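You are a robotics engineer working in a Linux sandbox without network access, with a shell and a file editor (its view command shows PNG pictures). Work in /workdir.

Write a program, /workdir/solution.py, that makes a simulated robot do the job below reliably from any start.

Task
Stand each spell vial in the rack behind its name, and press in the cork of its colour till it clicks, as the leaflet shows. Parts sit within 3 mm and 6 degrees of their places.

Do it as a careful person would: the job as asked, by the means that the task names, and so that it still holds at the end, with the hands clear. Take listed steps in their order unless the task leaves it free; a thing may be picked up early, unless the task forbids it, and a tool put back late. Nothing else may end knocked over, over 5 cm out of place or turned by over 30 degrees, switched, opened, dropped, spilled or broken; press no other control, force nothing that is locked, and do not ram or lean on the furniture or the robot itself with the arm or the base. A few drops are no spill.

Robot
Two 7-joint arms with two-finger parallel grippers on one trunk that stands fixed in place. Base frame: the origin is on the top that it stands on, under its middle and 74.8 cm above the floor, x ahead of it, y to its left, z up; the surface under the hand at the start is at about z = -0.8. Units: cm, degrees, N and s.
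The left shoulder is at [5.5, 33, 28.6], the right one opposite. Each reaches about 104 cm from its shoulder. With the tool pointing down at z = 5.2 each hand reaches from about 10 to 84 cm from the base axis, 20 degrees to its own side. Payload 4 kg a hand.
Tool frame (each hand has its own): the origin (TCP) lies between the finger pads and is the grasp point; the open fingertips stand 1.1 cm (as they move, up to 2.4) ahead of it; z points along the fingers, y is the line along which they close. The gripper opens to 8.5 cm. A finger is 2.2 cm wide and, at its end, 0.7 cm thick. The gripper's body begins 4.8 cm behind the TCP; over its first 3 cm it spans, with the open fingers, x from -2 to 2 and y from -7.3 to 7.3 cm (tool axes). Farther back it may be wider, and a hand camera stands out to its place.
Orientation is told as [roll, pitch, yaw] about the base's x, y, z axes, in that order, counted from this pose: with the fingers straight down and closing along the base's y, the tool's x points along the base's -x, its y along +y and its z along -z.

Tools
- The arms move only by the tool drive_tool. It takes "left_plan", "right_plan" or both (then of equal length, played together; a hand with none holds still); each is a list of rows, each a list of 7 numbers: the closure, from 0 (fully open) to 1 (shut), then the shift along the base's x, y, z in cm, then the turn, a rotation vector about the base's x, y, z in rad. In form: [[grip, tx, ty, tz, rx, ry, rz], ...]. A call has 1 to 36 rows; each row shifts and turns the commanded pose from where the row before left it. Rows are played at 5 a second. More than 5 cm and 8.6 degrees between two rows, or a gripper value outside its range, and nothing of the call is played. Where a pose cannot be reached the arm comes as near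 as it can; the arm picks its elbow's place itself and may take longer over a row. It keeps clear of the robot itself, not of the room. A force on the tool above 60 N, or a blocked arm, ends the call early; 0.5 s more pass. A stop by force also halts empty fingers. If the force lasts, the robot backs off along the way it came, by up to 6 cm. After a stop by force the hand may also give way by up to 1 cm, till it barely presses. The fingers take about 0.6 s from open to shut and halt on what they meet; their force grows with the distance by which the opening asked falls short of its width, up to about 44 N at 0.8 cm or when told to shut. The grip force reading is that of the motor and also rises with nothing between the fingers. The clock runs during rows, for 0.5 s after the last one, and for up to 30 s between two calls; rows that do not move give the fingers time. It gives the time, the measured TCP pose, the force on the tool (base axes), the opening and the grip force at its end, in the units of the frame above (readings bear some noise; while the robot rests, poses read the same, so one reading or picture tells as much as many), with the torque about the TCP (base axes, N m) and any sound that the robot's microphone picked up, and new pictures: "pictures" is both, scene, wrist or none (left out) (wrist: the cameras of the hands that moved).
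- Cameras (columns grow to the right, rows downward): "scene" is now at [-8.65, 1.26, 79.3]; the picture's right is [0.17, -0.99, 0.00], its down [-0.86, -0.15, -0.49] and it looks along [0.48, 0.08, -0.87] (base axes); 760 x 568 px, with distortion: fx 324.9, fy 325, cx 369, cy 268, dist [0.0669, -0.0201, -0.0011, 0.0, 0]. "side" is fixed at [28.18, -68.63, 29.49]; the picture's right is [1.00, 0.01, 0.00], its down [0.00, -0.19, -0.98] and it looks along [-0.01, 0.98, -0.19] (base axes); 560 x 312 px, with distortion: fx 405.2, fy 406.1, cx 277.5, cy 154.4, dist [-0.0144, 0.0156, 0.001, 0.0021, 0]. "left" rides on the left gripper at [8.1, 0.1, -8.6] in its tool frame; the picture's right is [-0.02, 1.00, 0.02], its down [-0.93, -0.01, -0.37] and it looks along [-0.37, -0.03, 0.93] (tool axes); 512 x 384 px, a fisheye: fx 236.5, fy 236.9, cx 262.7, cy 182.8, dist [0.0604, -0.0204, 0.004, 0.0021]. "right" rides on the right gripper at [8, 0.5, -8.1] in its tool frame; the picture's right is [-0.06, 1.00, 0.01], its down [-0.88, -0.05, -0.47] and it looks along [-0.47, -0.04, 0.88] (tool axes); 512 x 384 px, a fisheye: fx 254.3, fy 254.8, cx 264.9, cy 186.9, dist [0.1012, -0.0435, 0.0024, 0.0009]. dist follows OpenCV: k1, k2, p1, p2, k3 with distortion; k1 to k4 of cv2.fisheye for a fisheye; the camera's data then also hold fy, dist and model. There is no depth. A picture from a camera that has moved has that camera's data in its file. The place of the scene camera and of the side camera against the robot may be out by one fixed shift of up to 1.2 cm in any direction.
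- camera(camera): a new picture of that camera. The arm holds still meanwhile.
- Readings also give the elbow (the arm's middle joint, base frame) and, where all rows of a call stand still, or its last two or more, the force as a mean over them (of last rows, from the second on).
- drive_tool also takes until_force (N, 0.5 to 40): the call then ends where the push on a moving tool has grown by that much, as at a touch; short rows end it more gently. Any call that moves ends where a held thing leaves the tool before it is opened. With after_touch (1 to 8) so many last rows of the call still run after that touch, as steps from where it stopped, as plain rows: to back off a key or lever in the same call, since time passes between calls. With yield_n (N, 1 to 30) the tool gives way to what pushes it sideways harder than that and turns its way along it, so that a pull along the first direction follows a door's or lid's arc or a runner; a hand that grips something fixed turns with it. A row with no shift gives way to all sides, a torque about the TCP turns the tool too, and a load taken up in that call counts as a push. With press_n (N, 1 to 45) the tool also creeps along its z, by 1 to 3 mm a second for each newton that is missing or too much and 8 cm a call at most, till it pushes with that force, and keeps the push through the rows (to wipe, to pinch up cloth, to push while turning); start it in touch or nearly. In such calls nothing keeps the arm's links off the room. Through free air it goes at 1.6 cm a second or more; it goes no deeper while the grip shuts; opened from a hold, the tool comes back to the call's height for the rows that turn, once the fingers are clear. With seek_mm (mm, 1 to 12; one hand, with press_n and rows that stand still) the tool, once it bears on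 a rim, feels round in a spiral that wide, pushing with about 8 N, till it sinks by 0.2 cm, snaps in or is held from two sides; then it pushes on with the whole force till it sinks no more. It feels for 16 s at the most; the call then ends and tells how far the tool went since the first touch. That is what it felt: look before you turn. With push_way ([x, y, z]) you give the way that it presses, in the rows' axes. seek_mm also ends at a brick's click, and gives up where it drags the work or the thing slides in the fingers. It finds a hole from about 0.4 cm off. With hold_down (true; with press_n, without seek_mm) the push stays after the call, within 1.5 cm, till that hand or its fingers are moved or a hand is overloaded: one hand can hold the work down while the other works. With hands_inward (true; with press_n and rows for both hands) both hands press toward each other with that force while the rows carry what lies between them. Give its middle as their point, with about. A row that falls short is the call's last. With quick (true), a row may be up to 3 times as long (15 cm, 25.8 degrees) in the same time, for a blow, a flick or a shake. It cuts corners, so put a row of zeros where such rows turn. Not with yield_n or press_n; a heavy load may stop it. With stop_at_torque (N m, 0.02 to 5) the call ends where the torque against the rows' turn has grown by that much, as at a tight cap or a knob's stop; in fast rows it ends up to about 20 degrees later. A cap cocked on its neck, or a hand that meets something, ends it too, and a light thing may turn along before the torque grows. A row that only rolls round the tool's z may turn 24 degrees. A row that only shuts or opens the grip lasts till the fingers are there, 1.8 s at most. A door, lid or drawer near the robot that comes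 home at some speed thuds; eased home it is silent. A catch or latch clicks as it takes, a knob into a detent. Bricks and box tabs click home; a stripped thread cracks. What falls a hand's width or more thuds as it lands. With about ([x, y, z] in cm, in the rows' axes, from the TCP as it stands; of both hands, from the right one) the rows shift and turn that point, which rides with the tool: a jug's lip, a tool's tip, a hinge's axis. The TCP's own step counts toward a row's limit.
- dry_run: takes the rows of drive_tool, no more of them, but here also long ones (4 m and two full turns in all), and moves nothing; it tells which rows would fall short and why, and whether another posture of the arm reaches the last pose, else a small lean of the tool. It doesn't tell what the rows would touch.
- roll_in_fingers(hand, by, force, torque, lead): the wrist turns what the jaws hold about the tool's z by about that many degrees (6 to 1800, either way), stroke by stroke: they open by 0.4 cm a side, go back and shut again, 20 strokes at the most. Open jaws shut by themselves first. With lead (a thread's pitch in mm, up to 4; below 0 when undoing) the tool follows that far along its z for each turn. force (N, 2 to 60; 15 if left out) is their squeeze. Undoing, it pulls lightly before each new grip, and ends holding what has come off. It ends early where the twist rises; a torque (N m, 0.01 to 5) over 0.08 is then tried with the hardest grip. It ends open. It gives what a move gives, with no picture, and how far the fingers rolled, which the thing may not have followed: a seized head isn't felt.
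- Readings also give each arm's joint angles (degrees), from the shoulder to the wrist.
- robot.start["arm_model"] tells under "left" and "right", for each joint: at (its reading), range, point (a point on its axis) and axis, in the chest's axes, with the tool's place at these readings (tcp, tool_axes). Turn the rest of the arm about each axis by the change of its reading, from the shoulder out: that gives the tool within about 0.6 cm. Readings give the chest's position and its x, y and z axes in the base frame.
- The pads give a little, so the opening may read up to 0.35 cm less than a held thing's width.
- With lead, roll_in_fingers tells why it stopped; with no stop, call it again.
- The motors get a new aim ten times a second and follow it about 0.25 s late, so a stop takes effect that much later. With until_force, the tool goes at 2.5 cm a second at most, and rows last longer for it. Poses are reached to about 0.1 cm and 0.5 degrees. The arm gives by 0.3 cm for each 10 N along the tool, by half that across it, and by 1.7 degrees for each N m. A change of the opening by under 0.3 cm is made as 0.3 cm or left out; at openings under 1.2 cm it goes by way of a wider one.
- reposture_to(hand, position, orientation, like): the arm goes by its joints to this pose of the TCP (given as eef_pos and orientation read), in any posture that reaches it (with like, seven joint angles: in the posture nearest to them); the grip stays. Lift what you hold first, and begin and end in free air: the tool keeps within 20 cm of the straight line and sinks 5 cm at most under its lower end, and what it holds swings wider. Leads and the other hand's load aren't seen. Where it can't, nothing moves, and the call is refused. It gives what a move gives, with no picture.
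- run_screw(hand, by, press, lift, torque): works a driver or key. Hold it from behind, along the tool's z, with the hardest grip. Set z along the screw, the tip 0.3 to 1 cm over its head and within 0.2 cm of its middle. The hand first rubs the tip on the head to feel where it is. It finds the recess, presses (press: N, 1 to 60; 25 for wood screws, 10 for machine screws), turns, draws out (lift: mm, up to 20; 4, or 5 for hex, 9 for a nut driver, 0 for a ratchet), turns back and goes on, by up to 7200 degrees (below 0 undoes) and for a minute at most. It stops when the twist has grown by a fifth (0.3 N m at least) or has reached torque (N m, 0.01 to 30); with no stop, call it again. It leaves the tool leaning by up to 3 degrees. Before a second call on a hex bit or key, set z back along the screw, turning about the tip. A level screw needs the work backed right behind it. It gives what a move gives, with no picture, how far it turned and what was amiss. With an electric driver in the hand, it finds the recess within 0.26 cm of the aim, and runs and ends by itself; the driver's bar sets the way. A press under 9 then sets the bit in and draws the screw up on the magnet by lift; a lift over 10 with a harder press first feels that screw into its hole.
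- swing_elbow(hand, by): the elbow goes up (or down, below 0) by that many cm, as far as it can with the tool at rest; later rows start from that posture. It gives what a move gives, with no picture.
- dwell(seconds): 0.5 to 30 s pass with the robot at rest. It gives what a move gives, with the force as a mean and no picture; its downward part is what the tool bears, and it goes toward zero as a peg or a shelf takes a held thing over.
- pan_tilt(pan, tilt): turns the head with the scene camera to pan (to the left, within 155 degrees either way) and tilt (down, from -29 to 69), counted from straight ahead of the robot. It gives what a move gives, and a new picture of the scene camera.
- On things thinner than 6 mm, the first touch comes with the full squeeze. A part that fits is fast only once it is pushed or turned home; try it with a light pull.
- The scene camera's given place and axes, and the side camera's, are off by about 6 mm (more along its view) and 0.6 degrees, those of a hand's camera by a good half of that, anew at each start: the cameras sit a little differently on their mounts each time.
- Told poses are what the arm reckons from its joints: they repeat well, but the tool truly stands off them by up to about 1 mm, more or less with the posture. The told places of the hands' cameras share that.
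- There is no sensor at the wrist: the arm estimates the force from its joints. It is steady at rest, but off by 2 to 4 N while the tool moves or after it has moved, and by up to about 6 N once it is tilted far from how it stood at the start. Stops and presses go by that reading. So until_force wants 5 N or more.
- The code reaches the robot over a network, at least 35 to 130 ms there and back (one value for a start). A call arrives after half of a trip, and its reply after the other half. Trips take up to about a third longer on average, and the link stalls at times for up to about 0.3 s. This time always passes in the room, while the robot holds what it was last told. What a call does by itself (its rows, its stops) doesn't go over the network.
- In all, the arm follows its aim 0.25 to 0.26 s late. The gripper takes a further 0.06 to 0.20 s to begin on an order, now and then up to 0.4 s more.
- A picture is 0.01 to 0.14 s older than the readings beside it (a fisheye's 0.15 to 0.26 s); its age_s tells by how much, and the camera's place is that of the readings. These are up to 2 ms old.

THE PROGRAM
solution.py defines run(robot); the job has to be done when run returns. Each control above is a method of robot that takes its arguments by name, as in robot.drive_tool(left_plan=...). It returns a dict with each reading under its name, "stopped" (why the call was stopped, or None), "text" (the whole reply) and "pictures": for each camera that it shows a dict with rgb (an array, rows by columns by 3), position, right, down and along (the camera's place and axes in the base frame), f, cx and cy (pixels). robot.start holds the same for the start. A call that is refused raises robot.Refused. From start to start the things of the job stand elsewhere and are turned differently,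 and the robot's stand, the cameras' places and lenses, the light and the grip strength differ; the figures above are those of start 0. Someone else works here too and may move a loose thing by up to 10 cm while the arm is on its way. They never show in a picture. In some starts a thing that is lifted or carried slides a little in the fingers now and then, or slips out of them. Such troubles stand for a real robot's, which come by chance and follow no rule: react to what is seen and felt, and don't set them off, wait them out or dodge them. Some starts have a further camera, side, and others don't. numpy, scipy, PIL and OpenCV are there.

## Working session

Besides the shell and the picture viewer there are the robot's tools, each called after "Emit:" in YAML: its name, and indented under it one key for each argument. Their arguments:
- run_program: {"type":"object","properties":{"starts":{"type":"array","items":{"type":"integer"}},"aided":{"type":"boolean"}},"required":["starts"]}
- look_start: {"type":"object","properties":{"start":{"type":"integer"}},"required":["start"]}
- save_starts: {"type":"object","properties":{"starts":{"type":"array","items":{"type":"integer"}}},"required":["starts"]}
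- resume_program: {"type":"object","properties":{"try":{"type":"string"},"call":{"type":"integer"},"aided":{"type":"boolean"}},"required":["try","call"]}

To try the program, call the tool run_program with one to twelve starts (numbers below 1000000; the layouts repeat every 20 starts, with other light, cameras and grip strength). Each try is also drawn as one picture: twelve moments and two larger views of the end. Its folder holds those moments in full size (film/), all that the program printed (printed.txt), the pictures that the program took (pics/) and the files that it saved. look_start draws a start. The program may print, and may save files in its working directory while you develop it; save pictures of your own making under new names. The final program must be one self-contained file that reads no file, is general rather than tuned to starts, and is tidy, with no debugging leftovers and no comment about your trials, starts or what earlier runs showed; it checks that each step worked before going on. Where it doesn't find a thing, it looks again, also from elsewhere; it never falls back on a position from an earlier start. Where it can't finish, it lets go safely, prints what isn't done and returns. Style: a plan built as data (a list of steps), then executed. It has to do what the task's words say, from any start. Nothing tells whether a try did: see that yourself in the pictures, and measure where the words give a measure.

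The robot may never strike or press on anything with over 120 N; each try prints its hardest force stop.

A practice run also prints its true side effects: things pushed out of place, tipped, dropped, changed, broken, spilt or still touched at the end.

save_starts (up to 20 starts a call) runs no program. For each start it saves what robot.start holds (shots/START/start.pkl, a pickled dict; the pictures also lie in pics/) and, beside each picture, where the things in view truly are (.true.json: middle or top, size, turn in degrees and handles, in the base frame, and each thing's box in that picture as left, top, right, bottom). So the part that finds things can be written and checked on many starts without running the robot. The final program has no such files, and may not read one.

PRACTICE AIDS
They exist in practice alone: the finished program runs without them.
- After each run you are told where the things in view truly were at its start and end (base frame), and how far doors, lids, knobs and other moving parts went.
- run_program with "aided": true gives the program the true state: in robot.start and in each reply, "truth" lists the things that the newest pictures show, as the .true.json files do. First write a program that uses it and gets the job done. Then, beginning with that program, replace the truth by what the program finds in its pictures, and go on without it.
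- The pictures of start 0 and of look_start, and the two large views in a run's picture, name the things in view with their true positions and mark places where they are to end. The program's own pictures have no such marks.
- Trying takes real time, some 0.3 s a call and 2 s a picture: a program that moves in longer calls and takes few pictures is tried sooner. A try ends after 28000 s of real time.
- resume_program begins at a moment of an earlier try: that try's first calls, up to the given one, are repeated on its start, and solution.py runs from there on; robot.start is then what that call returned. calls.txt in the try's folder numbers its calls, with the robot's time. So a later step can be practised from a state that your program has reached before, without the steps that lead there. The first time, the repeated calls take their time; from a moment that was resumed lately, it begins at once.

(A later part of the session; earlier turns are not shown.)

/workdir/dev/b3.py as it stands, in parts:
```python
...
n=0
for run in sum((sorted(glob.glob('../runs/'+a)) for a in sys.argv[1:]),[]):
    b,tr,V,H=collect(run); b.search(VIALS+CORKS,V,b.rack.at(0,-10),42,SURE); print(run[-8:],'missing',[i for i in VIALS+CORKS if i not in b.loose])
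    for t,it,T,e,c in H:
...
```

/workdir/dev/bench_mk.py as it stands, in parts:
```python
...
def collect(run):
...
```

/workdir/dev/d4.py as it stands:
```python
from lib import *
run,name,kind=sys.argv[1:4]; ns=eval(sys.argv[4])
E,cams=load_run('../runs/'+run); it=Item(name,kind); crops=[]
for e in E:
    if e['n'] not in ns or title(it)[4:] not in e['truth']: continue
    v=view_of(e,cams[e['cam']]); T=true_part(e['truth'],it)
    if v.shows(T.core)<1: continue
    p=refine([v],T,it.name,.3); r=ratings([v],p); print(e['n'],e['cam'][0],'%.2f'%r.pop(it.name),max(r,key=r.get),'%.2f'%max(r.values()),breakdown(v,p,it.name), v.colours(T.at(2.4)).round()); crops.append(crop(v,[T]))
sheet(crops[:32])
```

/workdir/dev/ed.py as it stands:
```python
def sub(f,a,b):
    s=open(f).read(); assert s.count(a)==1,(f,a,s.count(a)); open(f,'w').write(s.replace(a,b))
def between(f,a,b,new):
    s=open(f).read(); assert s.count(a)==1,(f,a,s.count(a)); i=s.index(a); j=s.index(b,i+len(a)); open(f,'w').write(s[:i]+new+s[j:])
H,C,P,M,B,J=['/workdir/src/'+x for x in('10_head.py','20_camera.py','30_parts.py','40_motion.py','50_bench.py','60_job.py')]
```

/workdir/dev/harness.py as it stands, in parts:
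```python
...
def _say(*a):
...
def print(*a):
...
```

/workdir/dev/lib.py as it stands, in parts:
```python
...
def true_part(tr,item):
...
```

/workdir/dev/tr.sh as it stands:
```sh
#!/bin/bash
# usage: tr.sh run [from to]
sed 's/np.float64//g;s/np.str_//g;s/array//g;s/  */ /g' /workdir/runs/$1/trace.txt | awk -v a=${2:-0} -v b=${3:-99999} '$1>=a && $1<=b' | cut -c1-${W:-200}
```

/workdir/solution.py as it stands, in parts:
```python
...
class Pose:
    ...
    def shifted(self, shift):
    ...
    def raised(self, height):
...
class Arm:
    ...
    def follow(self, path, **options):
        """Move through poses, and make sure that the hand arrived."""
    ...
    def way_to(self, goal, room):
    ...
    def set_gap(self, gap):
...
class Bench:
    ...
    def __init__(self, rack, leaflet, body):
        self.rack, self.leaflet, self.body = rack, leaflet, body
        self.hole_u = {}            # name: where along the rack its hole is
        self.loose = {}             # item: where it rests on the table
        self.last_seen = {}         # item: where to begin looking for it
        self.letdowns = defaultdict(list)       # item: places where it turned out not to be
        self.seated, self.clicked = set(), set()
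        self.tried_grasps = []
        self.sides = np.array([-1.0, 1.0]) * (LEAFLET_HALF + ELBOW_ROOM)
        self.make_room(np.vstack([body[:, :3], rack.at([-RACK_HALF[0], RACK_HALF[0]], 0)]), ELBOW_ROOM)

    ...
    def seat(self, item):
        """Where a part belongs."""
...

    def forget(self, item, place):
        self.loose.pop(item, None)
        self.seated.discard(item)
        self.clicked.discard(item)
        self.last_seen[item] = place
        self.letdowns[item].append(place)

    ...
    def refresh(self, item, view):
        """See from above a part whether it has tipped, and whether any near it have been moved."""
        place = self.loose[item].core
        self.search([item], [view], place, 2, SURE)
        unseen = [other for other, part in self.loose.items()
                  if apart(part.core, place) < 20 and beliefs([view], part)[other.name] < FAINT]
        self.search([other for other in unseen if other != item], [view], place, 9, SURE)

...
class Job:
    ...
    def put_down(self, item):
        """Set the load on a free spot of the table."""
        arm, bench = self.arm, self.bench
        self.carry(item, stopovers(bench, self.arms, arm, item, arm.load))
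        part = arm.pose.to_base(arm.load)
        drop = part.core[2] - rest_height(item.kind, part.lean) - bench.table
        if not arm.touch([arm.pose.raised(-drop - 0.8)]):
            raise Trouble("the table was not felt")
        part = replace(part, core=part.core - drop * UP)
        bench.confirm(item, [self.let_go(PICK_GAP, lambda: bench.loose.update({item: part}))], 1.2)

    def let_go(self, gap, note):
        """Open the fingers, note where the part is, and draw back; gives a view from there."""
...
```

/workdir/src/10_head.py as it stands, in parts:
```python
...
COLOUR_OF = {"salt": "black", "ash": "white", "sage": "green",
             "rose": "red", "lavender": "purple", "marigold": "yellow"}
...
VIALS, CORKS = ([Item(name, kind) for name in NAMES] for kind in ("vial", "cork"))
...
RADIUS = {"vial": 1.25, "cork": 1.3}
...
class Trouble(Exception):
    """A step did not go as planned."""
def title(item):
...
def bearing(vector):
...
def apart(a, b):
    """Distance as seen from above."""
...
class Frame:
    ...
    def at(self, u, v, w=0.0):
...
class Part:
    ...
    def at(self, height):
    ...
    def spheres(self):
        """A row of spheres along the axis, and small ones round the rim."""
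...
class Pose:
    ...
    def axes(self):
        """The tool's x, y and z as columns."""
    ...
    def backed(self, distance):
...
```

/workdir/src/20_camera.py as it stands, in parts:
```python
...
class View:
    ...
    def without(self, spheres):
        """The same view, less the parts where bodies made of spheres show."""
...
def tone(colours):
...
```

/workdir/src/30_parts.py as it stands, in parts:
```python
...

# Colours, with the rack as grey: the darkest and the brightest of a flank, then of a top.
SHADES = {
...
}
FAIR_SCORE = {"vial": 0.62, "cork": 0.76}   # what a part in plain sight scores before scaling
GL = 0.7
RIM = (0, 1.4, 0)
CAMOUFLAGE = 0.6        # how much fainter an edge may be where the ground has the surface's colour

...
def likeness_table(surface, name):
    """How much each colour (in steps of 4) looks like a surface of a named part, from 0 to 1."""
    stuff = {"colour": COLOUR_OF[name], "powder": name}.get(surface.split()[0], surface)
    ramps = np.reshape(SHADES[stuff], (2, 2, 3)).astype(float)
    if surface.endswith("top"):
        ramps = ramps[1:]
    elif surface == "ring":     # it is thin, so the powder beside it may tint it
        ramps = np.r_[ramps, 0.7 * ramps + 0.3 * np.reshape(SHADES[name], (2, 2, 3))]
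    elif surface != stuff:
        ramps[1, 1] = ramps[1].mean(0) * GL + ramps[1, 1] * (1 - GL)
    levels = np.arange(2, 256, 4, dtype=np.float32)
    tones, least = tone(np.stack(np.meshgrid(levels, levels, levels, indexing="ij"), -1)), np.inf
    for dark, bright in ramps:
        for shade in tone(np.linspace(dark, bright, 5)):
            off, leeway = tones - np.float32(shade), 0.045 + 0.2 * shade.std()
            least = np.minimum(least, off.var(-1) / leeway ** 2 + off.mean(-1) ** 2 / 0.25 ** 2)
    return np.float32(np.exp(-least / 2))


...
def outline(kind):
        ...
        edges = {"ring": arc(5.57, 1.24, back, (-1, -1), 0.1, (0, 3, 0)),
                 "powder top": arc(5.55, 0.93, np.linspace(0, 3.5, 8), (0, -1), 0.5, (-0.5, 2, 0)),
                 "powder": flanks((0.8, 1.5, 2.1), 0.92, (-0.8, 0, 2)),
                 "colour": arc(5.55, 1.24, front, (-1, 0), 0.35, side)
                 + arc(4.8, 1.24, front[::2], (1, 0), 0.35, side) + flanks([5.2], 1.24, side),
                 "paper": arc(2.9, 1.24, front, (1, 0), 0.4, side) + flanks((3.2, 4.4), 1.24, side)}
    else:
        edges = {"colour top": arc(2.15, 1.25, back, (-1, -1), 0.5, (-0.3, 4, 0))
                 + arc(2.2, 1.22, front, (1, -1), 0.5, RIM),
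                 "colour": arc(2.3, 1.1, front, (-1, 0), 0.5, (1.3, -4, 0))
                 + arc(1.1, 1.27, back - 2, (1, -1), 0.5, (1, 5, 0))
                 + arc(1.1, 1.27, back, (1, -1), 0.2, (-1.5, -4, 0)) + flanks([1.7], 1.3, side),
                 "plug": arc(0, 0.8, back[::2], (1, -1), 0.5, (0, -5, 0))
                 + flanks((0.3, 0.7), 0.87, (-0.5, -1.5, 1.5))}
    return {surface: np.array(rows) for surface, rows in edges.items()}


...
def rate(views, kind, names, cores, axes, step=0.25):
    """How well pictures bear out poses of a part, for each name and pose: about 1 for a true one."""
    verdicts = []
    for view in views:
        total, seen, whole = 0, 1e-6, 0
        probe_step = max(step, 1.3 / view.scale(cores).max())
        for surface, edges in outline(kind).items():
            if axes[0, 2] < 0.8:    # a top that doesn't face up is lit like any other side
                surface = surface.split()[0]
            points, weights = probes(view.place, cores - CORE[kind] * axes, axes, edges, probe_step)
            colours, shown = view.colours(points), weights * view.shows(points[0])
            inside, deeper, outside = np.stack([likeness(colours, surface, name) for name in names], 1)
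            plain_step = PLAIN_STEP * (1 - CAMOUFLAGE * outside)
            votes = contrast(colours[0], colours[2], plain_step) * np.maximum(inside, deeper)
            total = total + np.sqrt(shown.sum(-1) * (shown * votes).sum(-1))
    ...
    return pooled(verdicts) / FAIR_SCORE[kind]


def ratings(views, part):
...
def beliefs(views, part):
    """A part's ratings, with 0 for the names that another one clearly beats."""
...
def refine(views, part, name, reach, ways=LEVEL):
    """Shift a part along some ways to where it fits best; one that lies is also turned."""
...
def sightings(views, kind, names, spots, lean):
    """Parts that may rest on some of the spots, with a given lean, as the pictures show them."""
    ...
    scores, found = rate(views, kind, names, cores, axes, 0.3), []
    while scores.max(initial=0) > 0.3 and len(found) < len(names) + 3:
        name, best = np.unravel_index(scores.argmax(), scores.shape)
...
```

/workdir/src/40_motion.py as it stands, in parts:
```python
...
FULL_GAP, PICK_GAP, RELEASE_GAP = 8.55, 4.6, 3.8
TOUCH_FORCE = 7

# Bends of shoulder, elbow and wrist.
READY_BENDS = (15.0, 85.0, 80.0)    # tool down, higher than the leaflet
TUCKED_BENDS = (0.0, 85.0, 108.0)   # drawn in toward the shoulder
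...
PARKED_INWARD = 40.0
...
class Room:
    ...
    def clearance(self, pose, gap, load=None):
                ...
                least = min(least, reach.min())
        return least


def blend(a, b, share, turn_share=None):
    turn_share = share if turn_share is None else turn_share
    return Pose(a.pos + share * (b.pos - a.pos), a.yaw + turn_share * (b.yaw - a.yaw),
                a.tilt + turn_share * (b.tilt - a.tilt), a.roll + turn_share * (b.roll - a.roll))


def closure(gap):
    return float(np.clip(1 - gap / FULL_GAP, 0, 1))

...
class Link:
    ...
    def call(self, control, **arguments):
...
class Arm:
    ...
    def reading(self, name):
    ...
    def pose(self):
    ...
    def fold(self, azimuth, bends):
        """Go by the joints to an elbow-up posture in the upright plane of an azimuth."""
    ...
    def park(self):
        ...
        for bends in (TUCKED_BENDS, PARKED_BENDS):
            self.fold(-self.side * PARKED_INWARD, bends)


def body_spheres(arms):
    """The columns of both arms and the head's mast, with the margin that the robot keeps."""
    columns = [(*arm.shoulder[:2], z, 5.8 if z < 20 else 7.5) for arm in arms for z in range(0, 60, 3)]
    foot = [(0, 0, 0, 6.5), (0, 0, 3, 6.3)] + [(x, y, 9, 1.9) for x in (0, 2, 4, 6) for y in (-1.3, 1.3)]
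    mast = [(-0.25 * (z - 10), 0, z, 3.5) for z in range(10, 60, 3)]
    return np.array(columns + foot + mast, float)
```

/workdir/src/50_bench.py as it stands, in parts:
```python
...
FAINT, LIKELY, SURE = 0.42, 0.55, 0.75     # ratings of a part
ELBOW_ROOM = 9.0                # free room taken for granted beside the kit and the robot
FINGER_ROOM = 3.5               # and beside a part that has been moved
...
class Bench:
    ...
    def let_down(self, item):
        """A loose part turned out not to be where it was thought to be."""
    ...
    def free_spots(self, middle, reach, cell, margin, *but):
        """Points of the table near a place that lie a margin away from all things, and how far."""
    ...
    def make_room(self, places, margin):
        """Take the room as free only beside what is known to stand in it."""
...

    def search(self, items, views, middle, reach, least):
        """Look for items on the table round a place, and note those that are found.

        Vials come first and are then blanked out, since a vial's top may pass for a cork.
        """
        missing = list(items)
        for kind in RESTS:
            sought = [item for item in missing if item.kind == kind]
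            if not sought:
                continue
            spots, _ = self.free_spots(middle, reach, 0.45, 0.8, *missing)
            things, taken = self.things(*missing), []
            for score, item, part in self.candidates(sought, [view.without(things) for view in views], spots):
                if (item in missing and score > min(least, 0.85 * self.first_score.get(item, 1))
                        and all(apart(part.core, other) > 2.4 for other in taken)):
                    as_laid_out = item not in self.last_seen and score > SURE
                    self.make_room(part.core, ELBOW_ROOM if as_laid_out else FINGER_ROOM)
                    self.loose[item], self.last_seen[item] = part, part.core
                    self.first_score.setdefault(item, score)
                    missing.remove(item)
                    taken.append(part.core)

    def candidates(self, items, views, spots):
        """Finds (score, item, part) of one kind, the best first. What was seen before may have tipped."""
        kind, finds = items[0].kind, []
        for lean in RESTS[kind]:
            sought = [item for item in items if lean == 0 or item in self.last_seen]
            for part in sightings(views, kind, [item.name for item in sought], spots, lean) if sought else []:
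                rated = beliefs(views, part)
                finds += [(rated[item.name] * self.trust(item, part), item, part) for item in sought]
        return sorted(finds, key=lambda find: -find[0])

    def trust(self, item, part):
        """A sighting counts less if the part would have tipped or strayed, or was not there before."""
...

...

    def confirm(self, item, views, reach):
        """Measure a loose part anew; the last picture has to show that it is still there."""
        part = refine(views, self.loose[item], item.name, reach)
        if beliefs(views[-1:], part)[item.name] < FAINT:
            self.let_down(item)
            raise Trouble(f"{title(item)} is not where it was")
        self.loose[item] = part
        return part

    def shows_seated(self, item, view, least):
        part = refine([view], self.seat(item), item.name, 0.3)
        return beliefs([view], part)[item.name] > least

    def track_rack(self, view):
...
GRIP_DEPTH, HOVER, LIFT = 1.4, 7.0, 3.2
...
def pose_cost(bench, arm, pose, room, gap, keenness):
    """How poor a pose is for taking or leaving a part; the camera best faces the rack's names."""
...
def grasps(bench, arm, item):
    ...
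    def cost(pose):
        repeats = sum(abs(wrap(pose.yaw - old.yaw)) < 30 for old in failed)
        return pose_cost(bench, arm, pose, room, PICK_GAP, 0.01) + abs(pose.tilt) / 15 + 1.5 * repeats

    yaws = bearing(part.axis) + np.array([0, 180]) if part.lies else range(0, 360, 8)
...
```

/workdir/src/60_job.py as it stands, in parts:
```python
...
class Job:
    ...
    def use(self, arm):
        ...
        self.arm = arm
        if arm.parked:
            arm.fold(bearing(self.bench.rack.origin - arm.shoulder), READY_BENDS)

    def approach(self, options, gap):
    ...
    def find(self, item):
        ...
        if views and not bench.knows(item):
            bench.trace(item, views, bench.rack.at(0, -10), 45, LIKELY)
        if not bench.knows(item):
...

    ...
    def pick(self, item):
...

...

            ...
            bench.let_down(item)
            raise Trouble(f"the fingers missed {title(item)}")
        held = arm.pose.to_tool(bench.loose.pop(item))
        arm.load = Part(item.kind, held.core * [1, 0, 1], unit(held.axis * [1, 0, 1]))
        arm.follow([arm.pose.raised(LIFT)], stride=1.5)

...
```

View /workdir/pics/m.png

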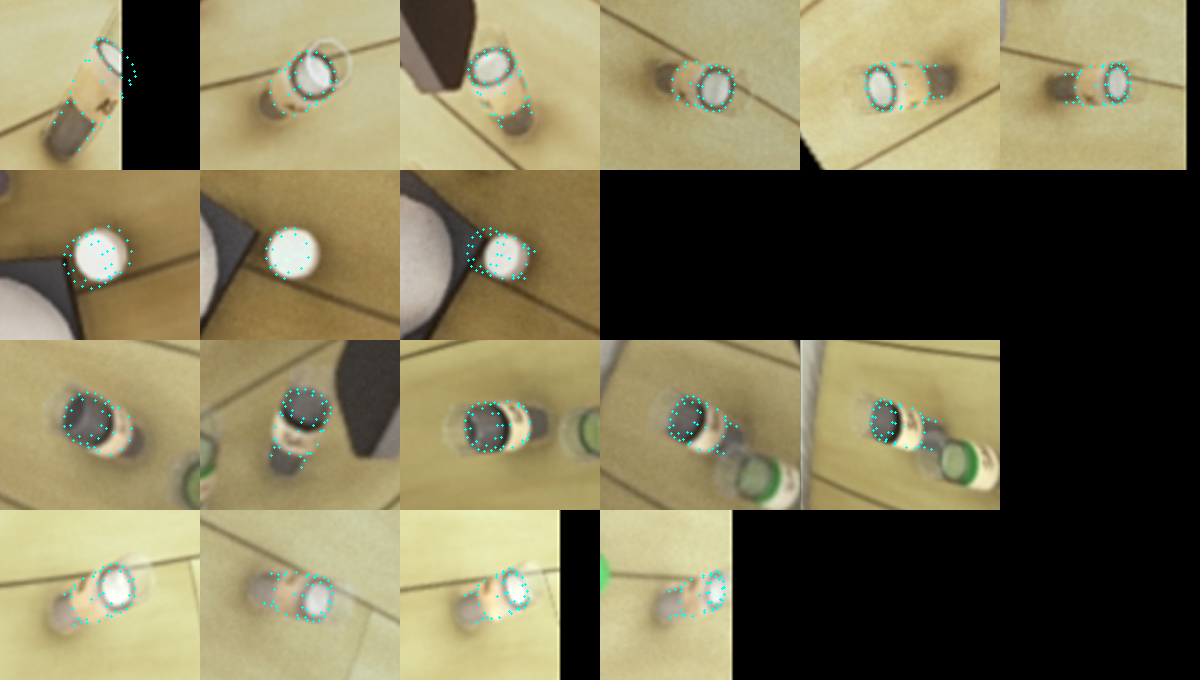

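```bash
cd /workdir/dev && python3 - <<'E'
from ed import *
between(P,"# Colours, with the rack","FAIR_SCORE",'''# Each stuff's colour from deep shade to glare, with the rack as grey.
SHADES = {
    "black": [(20, 17, 14), (50, 44, 39), (80, 75, 71), (112, 107, 104)],
    "white": [(120, 110, 94), (200, 190, 172), (240, 236, 226), (252, 252, 252)],
    "green": [(12, 36, 12), (48, 112, 52), (90, 180, 100), (122, 217, 131)],
    "red": [(80, 20, 18), (170, 42, 42), (215, 66, 70), (242, 102, 110)],
    "purple": [(46, 24, 45), (105, 50, 122), (160, 90, 204), (196, 120, 240)],
    "yellow": [(90, 63, 11), (212, 175, 40), (245, 235, 110), (250, 252, 215)],
    "salt": [(38, 35, 34), (50, 46, 43), (85, 78, 71), (108, 102, 95)],
    "ash": [(84, 74, 62), (120, 112, 97), (168, 165, 153), (235, 235, 226)],
    "sage": [(56, 60, 36), (76, 80, 55), (100, 105, 74), (150, 161, 114)],
    "rose": [(82, 52, 45), (108, 64, 60), (140, 68, 73), (215, 100, 112)],
    "lavender": [(68, 57, 64), (84, 71, 84), (102, 88, 116), (165, 145, 192)],
    "marigold": [(96, 64, 40), (140, 94, 48), (184, 128, 50), (255, 210, 104)],
    "ring": [(45, 42, 38), (85, 76, 66), (135, 118, 98)],
    "paper": [(120, 100, 74), (190, 168, 130), (252, 248, 225)],
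    "plug": [(90, 58, 34), (180, 125, 75), (245, 205, 150)],
}
TOP_SHADES = {"colour top": slice(0, 4), "powder top": slice(2, 4)}     # only tops glare
''')
between(P,"    stuff = {","            off, leeway",'''    stuff = {"colour": COLOUR_OF[name], "powder": name}.get(surface.removesuffix(" top"), surface)
    ramps = [np.array(SHADES[stuff][TOP_SHADES.get(surface, slice(0, 3))])]
    if surface == "ring":       # it is thin, so the powder beside it may tint it
        ramps.append(0.7 * ramps[0] + 0.3 * np.array(SHADES[name][1:]))
    levels = np.arange(2, 256, 4, dtype=np.float32)
    tones, least = tone(np.stack(np.meshgrid(levels, levels, levels, indexing="ij"), -1)), np.inf
    for ramp in ramps:
        for shade in tone(np.linspace(ramp[:-1], ramp[1:], 5).reshape(-1, 3)):
''')
sub(P,'GL = 0.7\nRIM = (0, 1.4, 0)\n','RIM = (0, 1.2, 0)\n')
sub(P,'''            if axes[0, 2] < 0.8:    # a top that doesn't face up is lit like any other side
                surface = surface.split()[0]
''','')
sub(P,'len(found) < len(names) + 3','len(found) < 2 * len(names) + 2')
between(B,'    def search(self','    def trust(','''    def search(self, items, views, middle, reach, least):
        """Look for items on the table round a place, and note those that are found.

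        What has been seen before may since have tipped. Each find is blanked out of the
        pictures before the next is judged, lest it pass for another part behind it.
        """
        spots, _ = self.free_spots(middle, reach, 0.45, 0.8, *items)
        items, things, parts = list(items), self.things(*items), []
        views = [view.without(things) for view in views]
        for kind, lean in ((kind, lean) for kind in RESTS for lean in RESTS[kind]):
            names = [i.name for i in items if i.kind == kind and (lean == 0 or i in self.last_seen)]
            parts += sightings(views, kind, names, spots, lean) if names else []
        while items and parts:
            score, item, part = self.best_match(items, parts, views)
            items.remove(item)
            if score > min(least, 0.85 * self.first_score.get(item, 1)):
                as_laid_out = item not in self.last_seen and score > SURE
                self.make_room(part.core, ELBOW_ROOM if as_laid_out else FINGER_ROOM)
                self.loose[item], self.last_seen[item] = part, part.core
                self.first_score.setdefault(item, score)
                parts = [other for other in parts if apart(other.core, part.core) > 2.4]
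                views = [view.without(part.spheres()) for view in views]

    def best_match(self, items, parts, views):
        """The surest (score, item, part) in the best pairing of items and sighted parts."""
        scores = np.array([[rated[item.name] * self.trust(item, part) * (item.kind == part.kind)
                            for item in items] for part in parts for rated in [beliefs(views, part)]])
        row, column = max(zip(*linear_sum_assignment(-scores ** 2)), key=lambda pair: scores[pair])
        return scores[row, column], items[column], parts[row]

''')
E
cat > b4.py <<'E'
# survey: own score, error and best false score for each item
import bench_mk,lib
from bench_mk import *
if os.environ.get('PATCH'): exec(os.environ['PATCH'],lib.__dict__)
for run in sum((sorted(glob.glob('../runs/'+a)) for a in sys.argv[1:]),[]):
    b,tr,V,H=collect(run); ALL={}; c=b.best_match
    def cand(items,parts,views):
        r=c(items,parts,views); ALL[r[1]]=r[0],max([beliefs(views,p)[r[1].name] for p in parts if p.kind==r[1].kind and apart(p.core,r[2].core)>2.4]+[0]); return r
    b.best_match=cand; t0=time.process_time(); b.search(VIALS+CORKS,V,b.rack.at(0,-10),42,LIKELY); o=[]
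    for it in VIALS+CORKS:
        if title(it)[4:] not in tr: o.append('  -  '); continue
        T=true_part(tr,it); own,f=ALL.get(it,(0,0))
        o.append('%3d/%2d%s'%(100*own,100*f,'' if it in b.loose and apart(b.loose[it].core,T.core)<.6 else '!'))
    r=ratings(V,b.loose[VIALS[0]])
    print(run[-8:],*o,'ash@salt %.2f'%(r['ash']/r['salt']),'%.0fs'%(time.process_time()-t0))
E
python3 b1.py '008*' '009*' '011*' > /tmp/b1_new.txt & python3 b4.py '008*' '009*' '011*'; wait;  tail -8 /tmp/b1_new.txt; grep odd /tmp/b1_new.txt | grep cork
```

```text
8_start1 113/ 0 109/44 102/15  98/22  93/ 0 106/ 0 113/ 0 121/67  94/ 0 100/ 0  99/ 0  95/ 0 ash@salt 0.56 15s
_start11  85/40  95/30  75/ 0  80/ 0  96/ 0  95/ 0 107/67 120/51 101/ 0  95/ 0 108/ 0 100/45 ash@salt 0.46 8s
_start12  79/ 0 104/35  83/25  78/ 0  87/ 0  94/38 103/ 0 119/49  95/ 0 105/ 0 101/ 0  92/ 1 ash@salt 0.54 8s
8_start2 100/ 0  93/41  88/ 0  91/ 0  87/ 0 102/ 0 105/35 121/52  80/ 0  93/ 0  99/ 0  92/ 0 ash@salt 0.64 7s
8_start3  92/ 0 106/43  53/ 0!  89/ 0  99/ 0 100/30 105/42 113/51  89/ 0 102/ 0 111/ 0  97/ 0 ash@salt 0.58 8s
8_start4  96/ 0 103/41  84/ 9  95/ 0  97/ 0 104/36 109/50 111/52  95/ 0  98/ 0 102/ 0  92/51 ash@salt 0.57 8s
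8_start5 104/48 116/46  98/ 0  91/ 0  97/ 0  95/44 100/ 0 117/52  92/ 0  97/ 0  94/ 0  87/ 0 ash@salt 0.58 7s
8_start6 102/ 0 110/49  97/ 0  93/ 0  90/ 0  91/42 106/ 0 110/67  94/ 0  98/ 0  97/ 0  83/ 0 ash@salt 0.59 8s
8_start7  82/39  88/39  90/ 0  87/ 0  86/ 0  99/ 0 100/ 0 119/50 106/ 0 108/ 0 108/ 0 108/50 ash@salt 0.52 8s
8_start9  94/44 110/44  93/ 0  94/ 0 100/ 0 106/ 0 107/50 122/53  90/ 0  99/ 0 100/ 0  97/ 0 ash@salt 0.58 8s
9_start0  80/40 100/43  68/ 0  76/ 0  91/ 0  97/33 107/48  93/50  95/ 0  87/ 0 103/ 0  75/47 ash@salt 0.65 8s
9_start4  95/ 0 106/43  83/ 8  92/ 0  97/ 0 100/34 105/52 114/47  96/ 0  99/ 0 103/ 0  91/44 ash@salt 0.57 8s
_start23 104/37 115/59  77/ 0  84/ 0  90/ 0  90/ 0 100/ 0 101/64  97/ 0  97/ 0 105/ 0  85/ 0 ash@salt 0.63 8s
_start25  97/22 117/47  94/ 0  90/ 0  95/ 0  88/38 108/53 123/53  91/ 0  96/ 0  97/ 0 103/ 0 ash@salt 0.57 8s
_start26  94/ 0 111/49 101/ 0  84/ 0  98/ 0  99/41 101/ 0 118/61  98/ 0 101/ 0 100/ 0 100/61 ash@salt 0.68 8s
_start28  79/ 0  97/35  84/34  73/ 0  88/ 0  83/33 103/51 109/62 101/ 0  93/ 0  98/ 0  73/43 ash@salt 0.59 8s
_start35  98/42  78/49  90/ 3  75/ 0  91/ 0  87/ 2  94/ 0 104/62  95/ 0  88/ 0 103/ 0 100/ 0 ash@salt 0.77 9s
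_start56  95/32  98/41  87/ 0  85/ 0  93/ 0  96/39 106/ 0 114/52  89/ 0  78/ 0  98/ 0  90/ 0 ash@salt 0.63 8s
vial survey       sal 79-95 f51| ash 78-105 f90| sag 53-88 f42| ros 73-88 f34| lav 84-92 f27| mar 83-96 f49|
vial hover   0.16 sal 68-96 f44| ash 90-109 f49| sag 37-87 f39| ros 73-86 f33| lav 84-92 f0| mar 82-92 f42|
vial around  0.16 sal 76-104 f54| ash 78-86 f44| sag 51-87 f37| ros 67-87 f27| lav 63-87 f0| mar 58-81 f32|
vial done    0.12 sal 61-97 f0| ash 99-107 f0| sag 72-82 f0| ros 74-88 f0| lav 76-90 f0| mar 76-101 f0|
cork survey       sal 94-105 f67| ash 93-116 f67| sag 80-95 f7| ros 78-98 f4| lav 94-101 f5| mar 73-92 f64|
cork hover   0.16 sal 93-103 f44| ash 94-112 f51| sag 88-100 f0| ros 74-96 f5| lav 89-100 f0| mar 74-106 f22|
cork around  0.17 sal 74-91 f18| ash 69-98 f35| sag 31-95 f0| ros 77-91 f7| lav 0-94 f0| mar 72-104 f29|
cork done    0.16 sal 88-106 f0| ash 73-107 f0| sag 86-96 f0| ros 82-99 f0| lav 91-98 f0| mar 91-103 f0|
  odd _start12 63 around sage cork 0.31 f0.00 err 0.05
  odd 9_start0 57 hover ash cork 0.95 f0.51 err 0.18
  odd _start25 67 around lavender cork 0.00 f0.00 err 0.61
  odd _start25 71 around lavender cork 0.37 f0.00 err 0.06
  odd _start28 143 done marigold cork 0.93 f0.00 err 0.30
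```

```bash
cd /workdir/dev && python3 - <<'E'
from ed import *
between(P,"# Each stuff's colour","FAIR_SCORE",'''# Each stuff's colours with the rack as grey: flanks show the first three, tops the last three.
SHADES = {
    "black": [(20, 17, 14), (36, 32, 28), (76, 71, 67), (112, 107, 104)],
    "white": [(120, 110, 94), (160, 150, 133), (236, 230, 216), (252, 252, 252)],
    "green": [(12, 36, 12), (34, 80, 35), (84, 172, 94), (122, 217, 131)],
    "red": [(80, 20, 18), (125, 30, 29), (205, 54, 57), (242, 102, 110)],
    "purple": [(46, 24, 45), (74, 37, 80), (150, 80, 190), (196, 120, 240)],
    "yellow": [(90, 63, 11), (165, 128, 28), (238, 218, 70), (250, 252, 215)],
    "salt": [(38, 35, 34), (50, 46, 43), (88, 81, 74), (108, 102, 95)],
    "ash": [(84, 74, 62), (156, 151, 138), (190, 188, 177), (235, 235, 226)],
    "sage": [(56, 60, 36), (66, 70, 45), (112, 118, 85), (150, 161, 114)],
    "rose": [(82, 52, 45), (108, 62, 58), (150, 72, 77), (215, 100, 112)],
    "lavender": [(68, 57, 64), (84, 71, 86), (112, 96, 126), (165, 145, 192)],
    "marigold": [(96, 64, 40), (140, 94, 48), (184, 128, 52), (255, 210, 104)],
    "ring": [(45, 42, 38), (85, 76, 66), (135, 118, 98)],
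    "paper": [(120, 100, 74), (190, 168, 130), (252, 248, 225)],
    "plug": [(90, 58, 34), (180, 125, 75), (245, 205, 150)],
}
''')
sub(P,"    ramps = [np.array(SHADES[stuff][TOP_SHADES.get(surface, slice(0, 3))])]",'''    ramps = [np.array(SHADES[stuff][-3:] if surface.endswith("top") else SHADES[stuff][:3])]''')
sub(P,"SHADES[name][1:]","SHADES[name][-3:]")
sub(P,'RIM = (0, 1.2, 0)\n','')
sub(P,'0.5, RIM)','0.5, (0, 1.2, 0))')
E
python3 b1.py '008*' '009*' '011*' > /tmp/b1_new.txt & python3 b4.py '008*' '009*' '011*' | grep "!\|t35\|t28\|t0 "; wait;  tail -8 /tmp/b1_new.txt; grep odd /tmp/b1_new.txt | grep cork
python3 d4.py 008_start12 sage cork '[62,63]'; cp ../pics/m.png ../pics/m1.png;  python3 d4.py 011_start25 lavender cork 'range(65,73)'; python3 -c "
import cv2,numpy as np
a=cv2.imread('../pics/m1.png');b=cv2.imread('../pics/m.png');cv2.imwrite('../pics/m.png',np.vstack([a,b]))"; ./tr.sh 011_start25 | grep -n "PRINT\|MOVED\|lavender cork"
```

```text
9_start0  80/42 100/45  68/ 0  75/ 0  91/ 0  94/34 107/47  93/41  95/ 0  84/ 0 103/ 0  69/ 3 ash@salt 0.70 9s
_start28  80/ 0  96/37  83/35  72/ 0  88/ 0  79/31 101/48 107/61 100/ 0  90/ 0  97/ 0  68/ 0 ash@salt 0.63 8s
_start35  95/42  77/51  90/ 3  74/ 0  91/ 0  83/ 1  91/ 0 102/60  95/ 0  85/ 0 102/ 0  93/ 0 ash@salt 0.83 9s
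vial survey       sal 80-95 f54| ash 77-105 f90| sag 56-89 f43| ros 72-87 f38| lav 85-93 f32| mar 79-96 f50|
vial hover   0.16 sal 73-98 f67| ash 95-110 f51| sag 71-88 f39| ros 72-86 f33| lav 84-93 f0| mar 81-92 f42|
vial around  0.16 sal 82-107 f51| ash 83-90 f45| sag 65-90 f37| ros 66-96 f30| lav 73-93 f0| mar 70-93 f29|
vial done    0.12 sal 88-103 f0| ash 102-111 f0| sag 76-85 f0| ros 74-89 f0| lav 77-91 f0| mar 76-98 f0|
cork survey       sal 91-104 f67| ash 93-114 f61| sag 78-94 f6| ros 75-94 f38| lav 93-100 f4| mar 68-89 f58|
cork hover   0.16 sal 91-103 f39| ash 91-109 f49| sag 87-98 f0| ros 71-95 f5| lav 91-99 f0| mar 73-100 f19|
cork around  0.17 sal 69-91 f11| ash 61-98 f36| sag 29-96 f0| ros 76-91 f7| lav 0-90 f0| mar 70-103 f25|
cork done    0.16 sal 86-106 f0| ash 70-106 f0| sag 86-93 f0| ros 81-97 f0| lav 92-97 f0| mar 84-98 f0|
  odd _start12 63 around sage cork 0.29 f0.00 err 0.07
  odd 9_start0 57 hover ash cork 0.92 f0.49 err 0.17
  odd _start25 67 around lavender cork 0.00 f0.00 err 0.45
  odd _start25 71 around lavender cork 0.36 f0.00 err 0.09
62 r 0.98 marigold 0.00 colour top w14 c0.82 l0.91 [ 54 118  55]/[114  93  55] | colour w9 c0.85 l0.91 [ 49 117  52]/[118  99  58] [ 52. 118.  53.]
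63 r 0.29 salt 0.15 colour top w14 c0.63 l0.40 [32 49 30]/[70 59 44] | colour w9 c0.19 l0.07 [33 35 33]/[35 32 33] [31. 65. 30.]
65 r 0.99 rose 0.01 colour top w14 c0.86 l0.91 [152  88 199]/[144 117 118] | colour w11 c0.88 l0.93 [75 41 84]/[121 101  89] [154.  86. 206.]
66 r 0.93 rose 0.00 colour top w14 c0.85 l0.84 [112  63 144]/[122  99  95] | colour w10 c0.77 l0.92 [67 36 76]/[83 66 57] [116.  64. 149.]
67 r 0.00 sage 0.00 colour top w13 c0.08 l0.00 [ 2 10  1]/[3 9 1] | colour w11 c0.09 l0.00 [1 6 1]/[1 7 1] [ 4. 11.  1.]
68 r 0.90 rose 0.01 colour top w14 c0.85 l0.85 [141  87 182]/[135 112 109] | colour w10 c0.78 l0.94 [74 42 84]/[101  84  73] [146.  91. 188.]
69 r 0.97 rose 0.01 colour top w14 c0.86 l0.90 [139  81 182]/[134 109 109] | colour w10 c0.84 l0.95 [76 42 87]/[110  91  80] [142.  79. 187.]
70 r 0.99 rose 0.00 colour top w14 c0.86 l0.89 [109  60 138]/[129 102 102] | colour w10 c0.78 l0.94 [80 41 95]/[93 75 65] [105.  51. 134.]
71 r 0.36 rose 0.00 colour top w13 c0.69 l0.58 [50 25 52]/[98 76 65] | colour w11 c0.12 l0.07 [25  6  9]/[31 12 11] [66. 36. 79.]
72 r 0.77 salt 0.01 colour top w12 c0.71 l0.51 [65 45 77]/[115  92  93] | colour w10 c0.93 l0.83 [61 29 64]/[130 115 104] [ 88.  68. 100.]
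109: 536.9 confirm 66 lavender cork 0.93 err [ 0.01 0.03 -0.05] tilt 0
110: 541.3 PRINT fit: the purple cork is not where it was
111: 548.0 search lavender cork 1.3s (([33.9, -9.8, 1.2]), 0, 0, (0.95), 'err [-0.05 0.04 -0.05] tilt 0')
112: 553.6 confirm 70 lavender cork 0.99 err [ 0.01 0.06 -0.05] tilt 0
113: 558.0 confirm 71 lavender cork 0.46 err [ 0.02 0.06 -0.05] tilt 0
114: 560.6 picked lavender cork right [33.9 -9.8 5.8] -16 0 gap 2.56 q [ 40. 31. 1. 121. -1. 28. 126.]
137: 647.0 PRINT All vials stand corked in the rack.
```

View /workdir/pics/m.png

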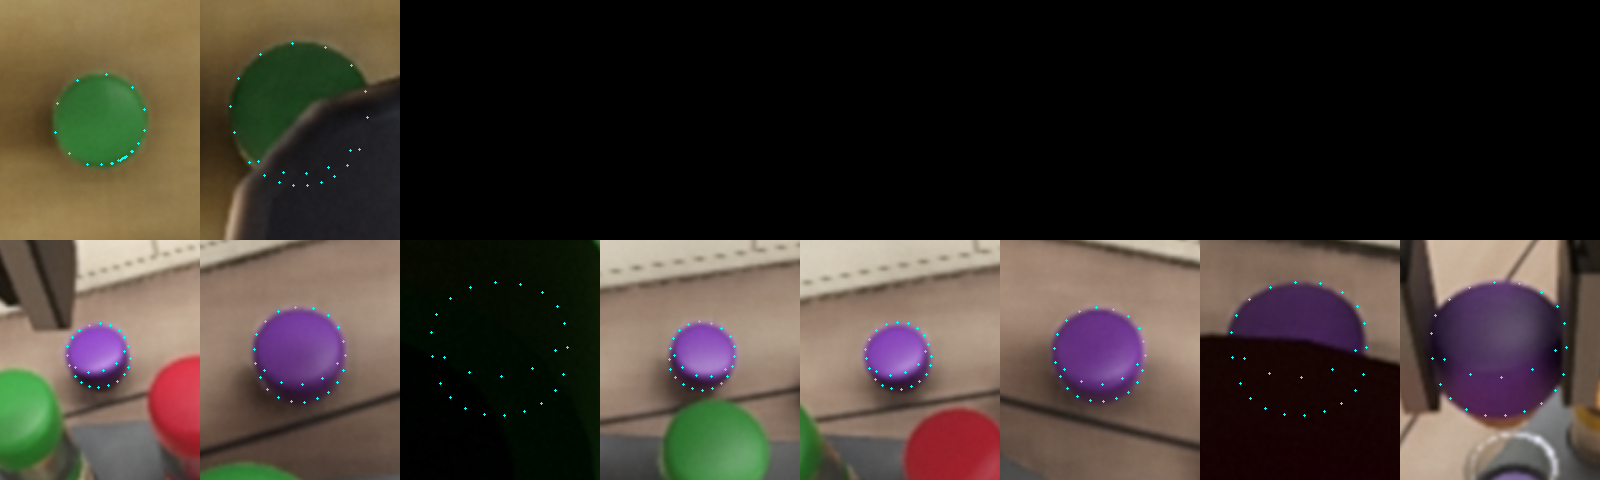

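```bash
cd /workdir/dev && python3 - <<'E'
from ed import *
sub(P,'(165, 128, 28), (238, 218, 70), (250, 252, 215)]','(165, 128, 28), (226, 194, 48), (244, 238, 125), (250, 252, 215)]')
sub(P,'(156, 151, 138)','(165, 161, 148)')
sub(P,'flanks show the first three, tops the last three.','flanks show the first three, tops all but the first.')
sub(P,'SHADES[stuff][-3:]','SHADES[stuff][1:]'); sub(P,'SHADES[name][-3:]','SHADES[name][1:]')
sub(M,'''TOUCH_FORCE = 7
''','''TOUCH_FORCE = 7
EYE = np.array([8.0, 0.0, -8.4])    # about where a hand's camera is, in the tool frame
''')
sub(M,'''        return least


def blend''','''        return least

    def hides(self, target, eye):
        """Whether something stands in the line of sight."""
        sight, offsets = target - eye, self.spheres[:, :3] - eye
        share = np.clip(offsets @ sight / (sight @ sight), 0, 0.9)
        misses = np.linalg.norm(offsets - share[:, None] * sight, axis=1)
        return bool((misses < self.spheres[:, 3] + 0.3 + 0.7 * share).any())


def blend''')
sub(M,'''            self.fold(-self.side * PARKED_INWARD, bends)
''','''            self.fold(-self.side * PARKED_INWARD, bends)

    def get_ready(self, place):
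        """Unfold toward a place if parked; else raise the elbow if it has sunk to one side."""
        if self.parked:
            self.fold(-self.side * PARKED_INWARD, TUCKED_BENDS)
            self.fold(bearing(place - self.shoulder), READY_BENDS)
        elif abs(self.reading("joint angles")[2]) > 30:
            with suppress(Trouble):
                self.link.call("swing_elbow", hand=self.hand, by=30)
''')
sub(J,'''        if arm.parked:
            arm.fold(bearing(self.bench.rack.origin - arm.shoulder), READY_BENDS)
''','''        arm.get_ready(self.bench.rack.origin)
''')
between(B,'    def confirm(self','    def shows_seated','''    def confirm(self, item, views, reach):
        """Measure a loose part anew; the last picture with a clear sight of it has to show it."""
        part, room = self.loose[item], self.room(item)
        views = [view for view in views if not room.hides(part.core, view.place)]
        if views:
            part = refine(views, part, item.name, reach)
            if beliefs(views[-1:], part)[item.name] < FAINT:
                self.let_down(item)
                raise Trouble(f"{title(item)} is not where it was")
        self.loose[item] = part
        return part

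''')
sub(B,'''        return pose_cost(bench, arm, pose, room, PICK_GAP, 0.01) + abs(pose.tilt) / 15 + 1.5 * repeats
''','''        blind = sum(room.hides(part.core, p.pos + p.axes @ EYE) for p in (pose, pose.backed(HOVER)))
        return (pose_cost(bench, arm, pose, room, PICK_GAP, 0.01) + abs(pose.tilt) / 15
                + 1.5 * repeats + 0.6 * blind ** 2)
''')
sub(J,'''            raise Trouble(f"the fingers missed {title(item)}")
''','''            raise Trouble(f"the fingers missed {title(item)}")
        if arm.reading("finger_gap") > 2 * RADIUS[item.kind] + 0.13:
            raise Trouble(f"{title(item)} is askew in the fingers")
''')
sub(J,'bench.rack.at(0, -10), 45, LIKELY)','bench.rack.at(0, -10), 45, LIKELY)')
E
sed -i 's/42,SURE)/42,LIKELY)/' b3.py; python3 b3.py '008*' '009*' '011*' | grep -v "missing \[\]"; grep -h "picked" ../runs/0{09,11}*/trace.txt | sed 's/.* \(vial\|cork\) .*gap \([0-9.]*\).*/\1 \2/' | sort | uniq -c | tr '\n' ';'
```

```text
  CHANGED 105 Item(name='marigold', kind='cork') Item(name='marigold', kind='cork') [44.5  4.4  0.9] [44.5  4.3  0.6] 65 1.087092241924636 0.9710663938111297
  CHANGED 138 Item(name='marigold', kind='cork') Item(name='marigold', kind='cork') [42.3 -3.7  1.5] [42.4 -3.7  1.2] 65 0.9337229510796698 0.9392474667538953
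179 0.328967809677124
      1 cork 2.53;      6 cork 2.55;     11 cork 2.56;     14 cork 2.57;      2 cork 2.58;      9 cork 2.59;     10 cork 2.6;      1 cork 2.79;      1 cork 2.85;      1 vial 2.39;     42 vial 2.48;      8 vial 2.49;
```

```bash
cd /workdir/dev && python3 - <<'E'
from ed import *
sub(B,'''        self.search([item], [view], place, 2, SURE)
''','''        self.search([item], self.evidence[item] + [view], place, 2, SURE)
''')
sub(B,'''        self.letdowns = defaultdict''','''        self.evidence = {}          # item: the best views of it as it rests
        self.letdowns = defaultdict''')
sub(B,'''                self.loose[item], self.last_seen[item] = part, part.core
                self.first_score.setdefault(item, score)
''','''                self.note(item, part, views)
                self.first_score.setdefault(item, score)
''')
sub(B,'''    def forget(self''','''    def note(self, item, part, views):
        self.loose[item], self.last_seen[item] = part, part.core
        self.evidence[item] = sorted(views, key=lambda view: -ratings([view], part)[item.name])[:2]

    def forget(self''')
sub(J,'''        bench.confirm(item, [self.let_go(PICK_GAP, lambda: bench.loose.update({item: part}))], 1.2)
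''','''        view = self.let_go(PICK_GAP, lambda: bench.note(item, part, []))
        bench.refresh(item, view)
        bench.confirm(item, [view], 1.2)
''')
E
python3 b3.py '009*' '011*' | grep -v "missing \[\]"
cat > faults.py <<'E'


def _drop(share, height, tilt):
    def fault(job, item):
        arm, bench = job.arm, job.bench
        goal = arm.pose.shifted(share * (bench.seat(item).core - arm.pose.pos))
        goal = replace(goal.raised(bench.table + height - goal.pos[2]), tilt=tilt)
        with suppress(Trouble):
            arm.follow(arm.way_to(goal, bench.room()))
        arm.set_gap(3.4)
        _say("FAULT drop", item, arm.pose.pos.round(1))
        raise Trouble("forced drop")
    return fault

E
cd .. && cat src/[1-6]*.py dev/faults.py > solution.py && cat >> solution.py <<'E'
_FAULTS = {("salt", "cork"): _drop(.2, 14, 10), ("ash", "cork"): _drop(.3, 15, 25), ("sage", "cork"): _drop(.3, 13, -20),
           ("rose", "cork"): _drop(.4, 15, 35), ("lavender", "cork"): _drop(.2, 14, 0), ("marigold", "cork"): _drop(.1, 12, 30)}
E
cat dev/harness.py >> solution.py
```

```text
104 0.8549506664276123
```

Emit:
run_program:
  starts: [48,9]
  aided: true

```text
start 48: the program ran to its end; ended at 2314 s after 671 calls; force stops 0; side effects: none; picture: runs/012_start48/film.png
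truly, at the start (base frame, cm): salt vial middle [14.0, 25.6, 3.7], turned -37.0 degrees; ash vial middle [23.1, -24.4, 3.7], turned -93.0 degrees; sage vial middle [24.1, 29.0, 3.7], turned 61.0 degrees; rose vial middle [16.7, -8.1, 3.7], turned -117.0 degrees; lavender vial middle [43.6, 29.6, 3.7], turned -75.0 degrees; marigold vial middle [37.9, -25.4, 3.7], turned -74.0 degrees; black cork middle [19.0, 1.4, 1.2], turned 97.0 degrees; white cork middle [20.5, 15.1, 1.2], turned -128.0 degrees; green cork middle [12.2, -2.4, 1.2], turned -60.0 degrees; red cork middle [21.2, 7.6, 1.2], turned -87.0 degrees; purple cork middle [40.7, 18.8, 1.2], turned -59.0 degrees; yellow cork middle [42.3, -3.6, 1.2], turned -46.0 degrees; vial rack middle [32.8, 4.2, 1.8], turned -86.0 degrees; leaflet middle [58.8, 5.3, 13.3], turned -79.0 degrees
truly, at the end (base frame, cm): salt vial middle [33.6, 16.7, 4.7], turned -149.0 degrees; ash vial middle [33.9, 11.8, 4.7], turned -33.0 degrees; sage vial middle [34.3, 6.8, 4.7], turned -22.0 degrees; rose vial middle [34.6, 1.8, 4.7], turned -66.0 degrees; lavender vial middle [35.0, -3.2, 4.7], turned 32.0 degrees; marigold vial middle [35.3, -8.2, 4.7], turned -14.0 degrees; black cork middle [33.6, 16.7, 8.6], turned 60.0 degrees; white cork middle [25.7, 14.4, 1.3], turned -79.0 degrees; green cork middle [15.4, -0.4, 1.2], turned -103.0 degrees; red cork middle [34.6, 1.8, 8.6], turned 166.0 degrees; purple cork middle [35.0, -3.2, 8.6], turned -115.0 degrees; yellow cork middle [35.3, -8.2, 8.6], turned -82.0 degrees
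fit: forced drop
fit: forced drop
fit: no arm has a clear way there
fit: no arm has a clear way there
fit: no arm has a clear way there
fit: no arm has a clear way there
fit: no arm has a clear way there
fit: forced drop
fit: the green cork is not to be found
fit: the green cork is not to be found
fit: the green cork is not to be found
fit: the green cork is not to be found
fit: the green cork is not to be found
fit: forced drop
fit: forced drop
fit: forced drop
fit: no arm has a clear way there
fit: no arm has a clear way there
fit: no arm has a clear way there
fit: no arm has a clear way there
fit: no arm has a clear way there
fit: no arm has a clear way there
fit: the green cork is not to be found
fit: the green cork is not to be found
fit: the green cork is not to be found
fit: the green cork is not to be found
fit: the green cork is not to be found
fit: the green cork is not to be found
Not done: the white cork is not in its place; the green cork is not in its place; the white cork has not click

start 9: the program ran to its end; ended at 1904 s after 598 calls; force stops 0; side effects: none; picture: runs/012_start9/film.png
truly, at the start (base frame, cm): salt vial middle [22.9, 35.7, 2.8], turned -46.0 degrees; ash vial middle [36.6, -9.0, 2.8], turned -73.0 degrees; sage vial middle [49.7, 43.9, 2.8], turned 110.0 degrees; rose vial middle [29.1, -10.6, 2.8], turned -97.0 degrees; lavender vial middle [42.5, 36.4, 2.8], turned -103.0 degrees; marigold vial middle [43.3, -10.0, 2.8], turned -113.0 degrees; black cork middle [21.1, 7.9, 0.2], turned -123.0 degrees; white cork middle [18.6, 16.2, 0.2], turned -87.0 degrees; green cork middle [28.2, -1.0, 0.2], turned -130.0 degrees; red cork middle [26.9, 19.8, 0.2], turned -67.0 degrees; purple cork middle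 [47.3, 24.8, 0.2], turned 131.0 degrees; yellow cork middle [47.1, 6.7, 0.2], turned -105.0 degrees; vial rack middle [37.7, 15.2, 0.8], turned -85.0 degrees; leaflet middle [61.2, 8.3, 12.3], turned -93.0 degrees
truly, at the end (base frame, cm): salt vial middle [38.2, 27.8, 3.8], turned -157.0 degrees; ash vial middle [38.6, 22.8, 3.8], turned -132.0 degrees; sage vial middle [39.1, 17.8, 3.8], turned 74.0 degrees; rose vial middle [39.6, 12.8, 3.8], turned -33.0 degrees; lavender vial middle [40.0, 7.9, 3.8], turned -83.0 degrees; marigold vial middle [40.5, 2.9, 3.8], turned -38.0 degrees; black cork middle [38.2, 27.8, 7.7], turned -75.0 degrees; white cork middle [38.6, 22.8, 7.7], turned -96.0 degrees; green cork middle [39.1, 17.8, 7.7], turned -12.0 degrees; red cork middle [39.6, 12.8, 7.7], turned 8.0 degrees; purple cork middle [44.8, 23.8, 0.3], turned -157.0 degrees; yellow cork middle [40.5, 2.9, 7.7], turned 98.0 degrees
fit: forced drop
fit: forced drop
fit: no arm has a clear way there
fit: no arm has a clear way there
fit: no arm has a clear way there
fit: no arm has a clear way there
fit: no arm has a clear way there
fit: forced drop
fit: forced drop
fit: forced drop
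fit: no arm has a clear way there
fit: no arm has a clear way there
fit: no arm has a clear way there
fit: no arm has a clear way there
fit: no arm has a clear way there
fit: forced drop
fit: the yellow cork is not to be found
fit: the yellow cork is not to be found
fit: the yellow cork is not to be found
fit: the yellow cork is not to be found
fit: the yellow cork is not to be found
fit: no arm has a clear way there
fit: no arm has a clear way there
fit: no arm has a clear way there
fit: no arm has a clear way there
fit: no arm has a clear way there
fit: no arm has a clear way there
fit: the yellow cork is not to be found
fit: the yellow cork does not go into its place
fit: the fingers missed the yellow cork
fit: the yellow cork is askew in the fingers
fit: the yellow cork does not lie as it did
Not done: the purple cork is not in its place; the purple cork has not clicked
```

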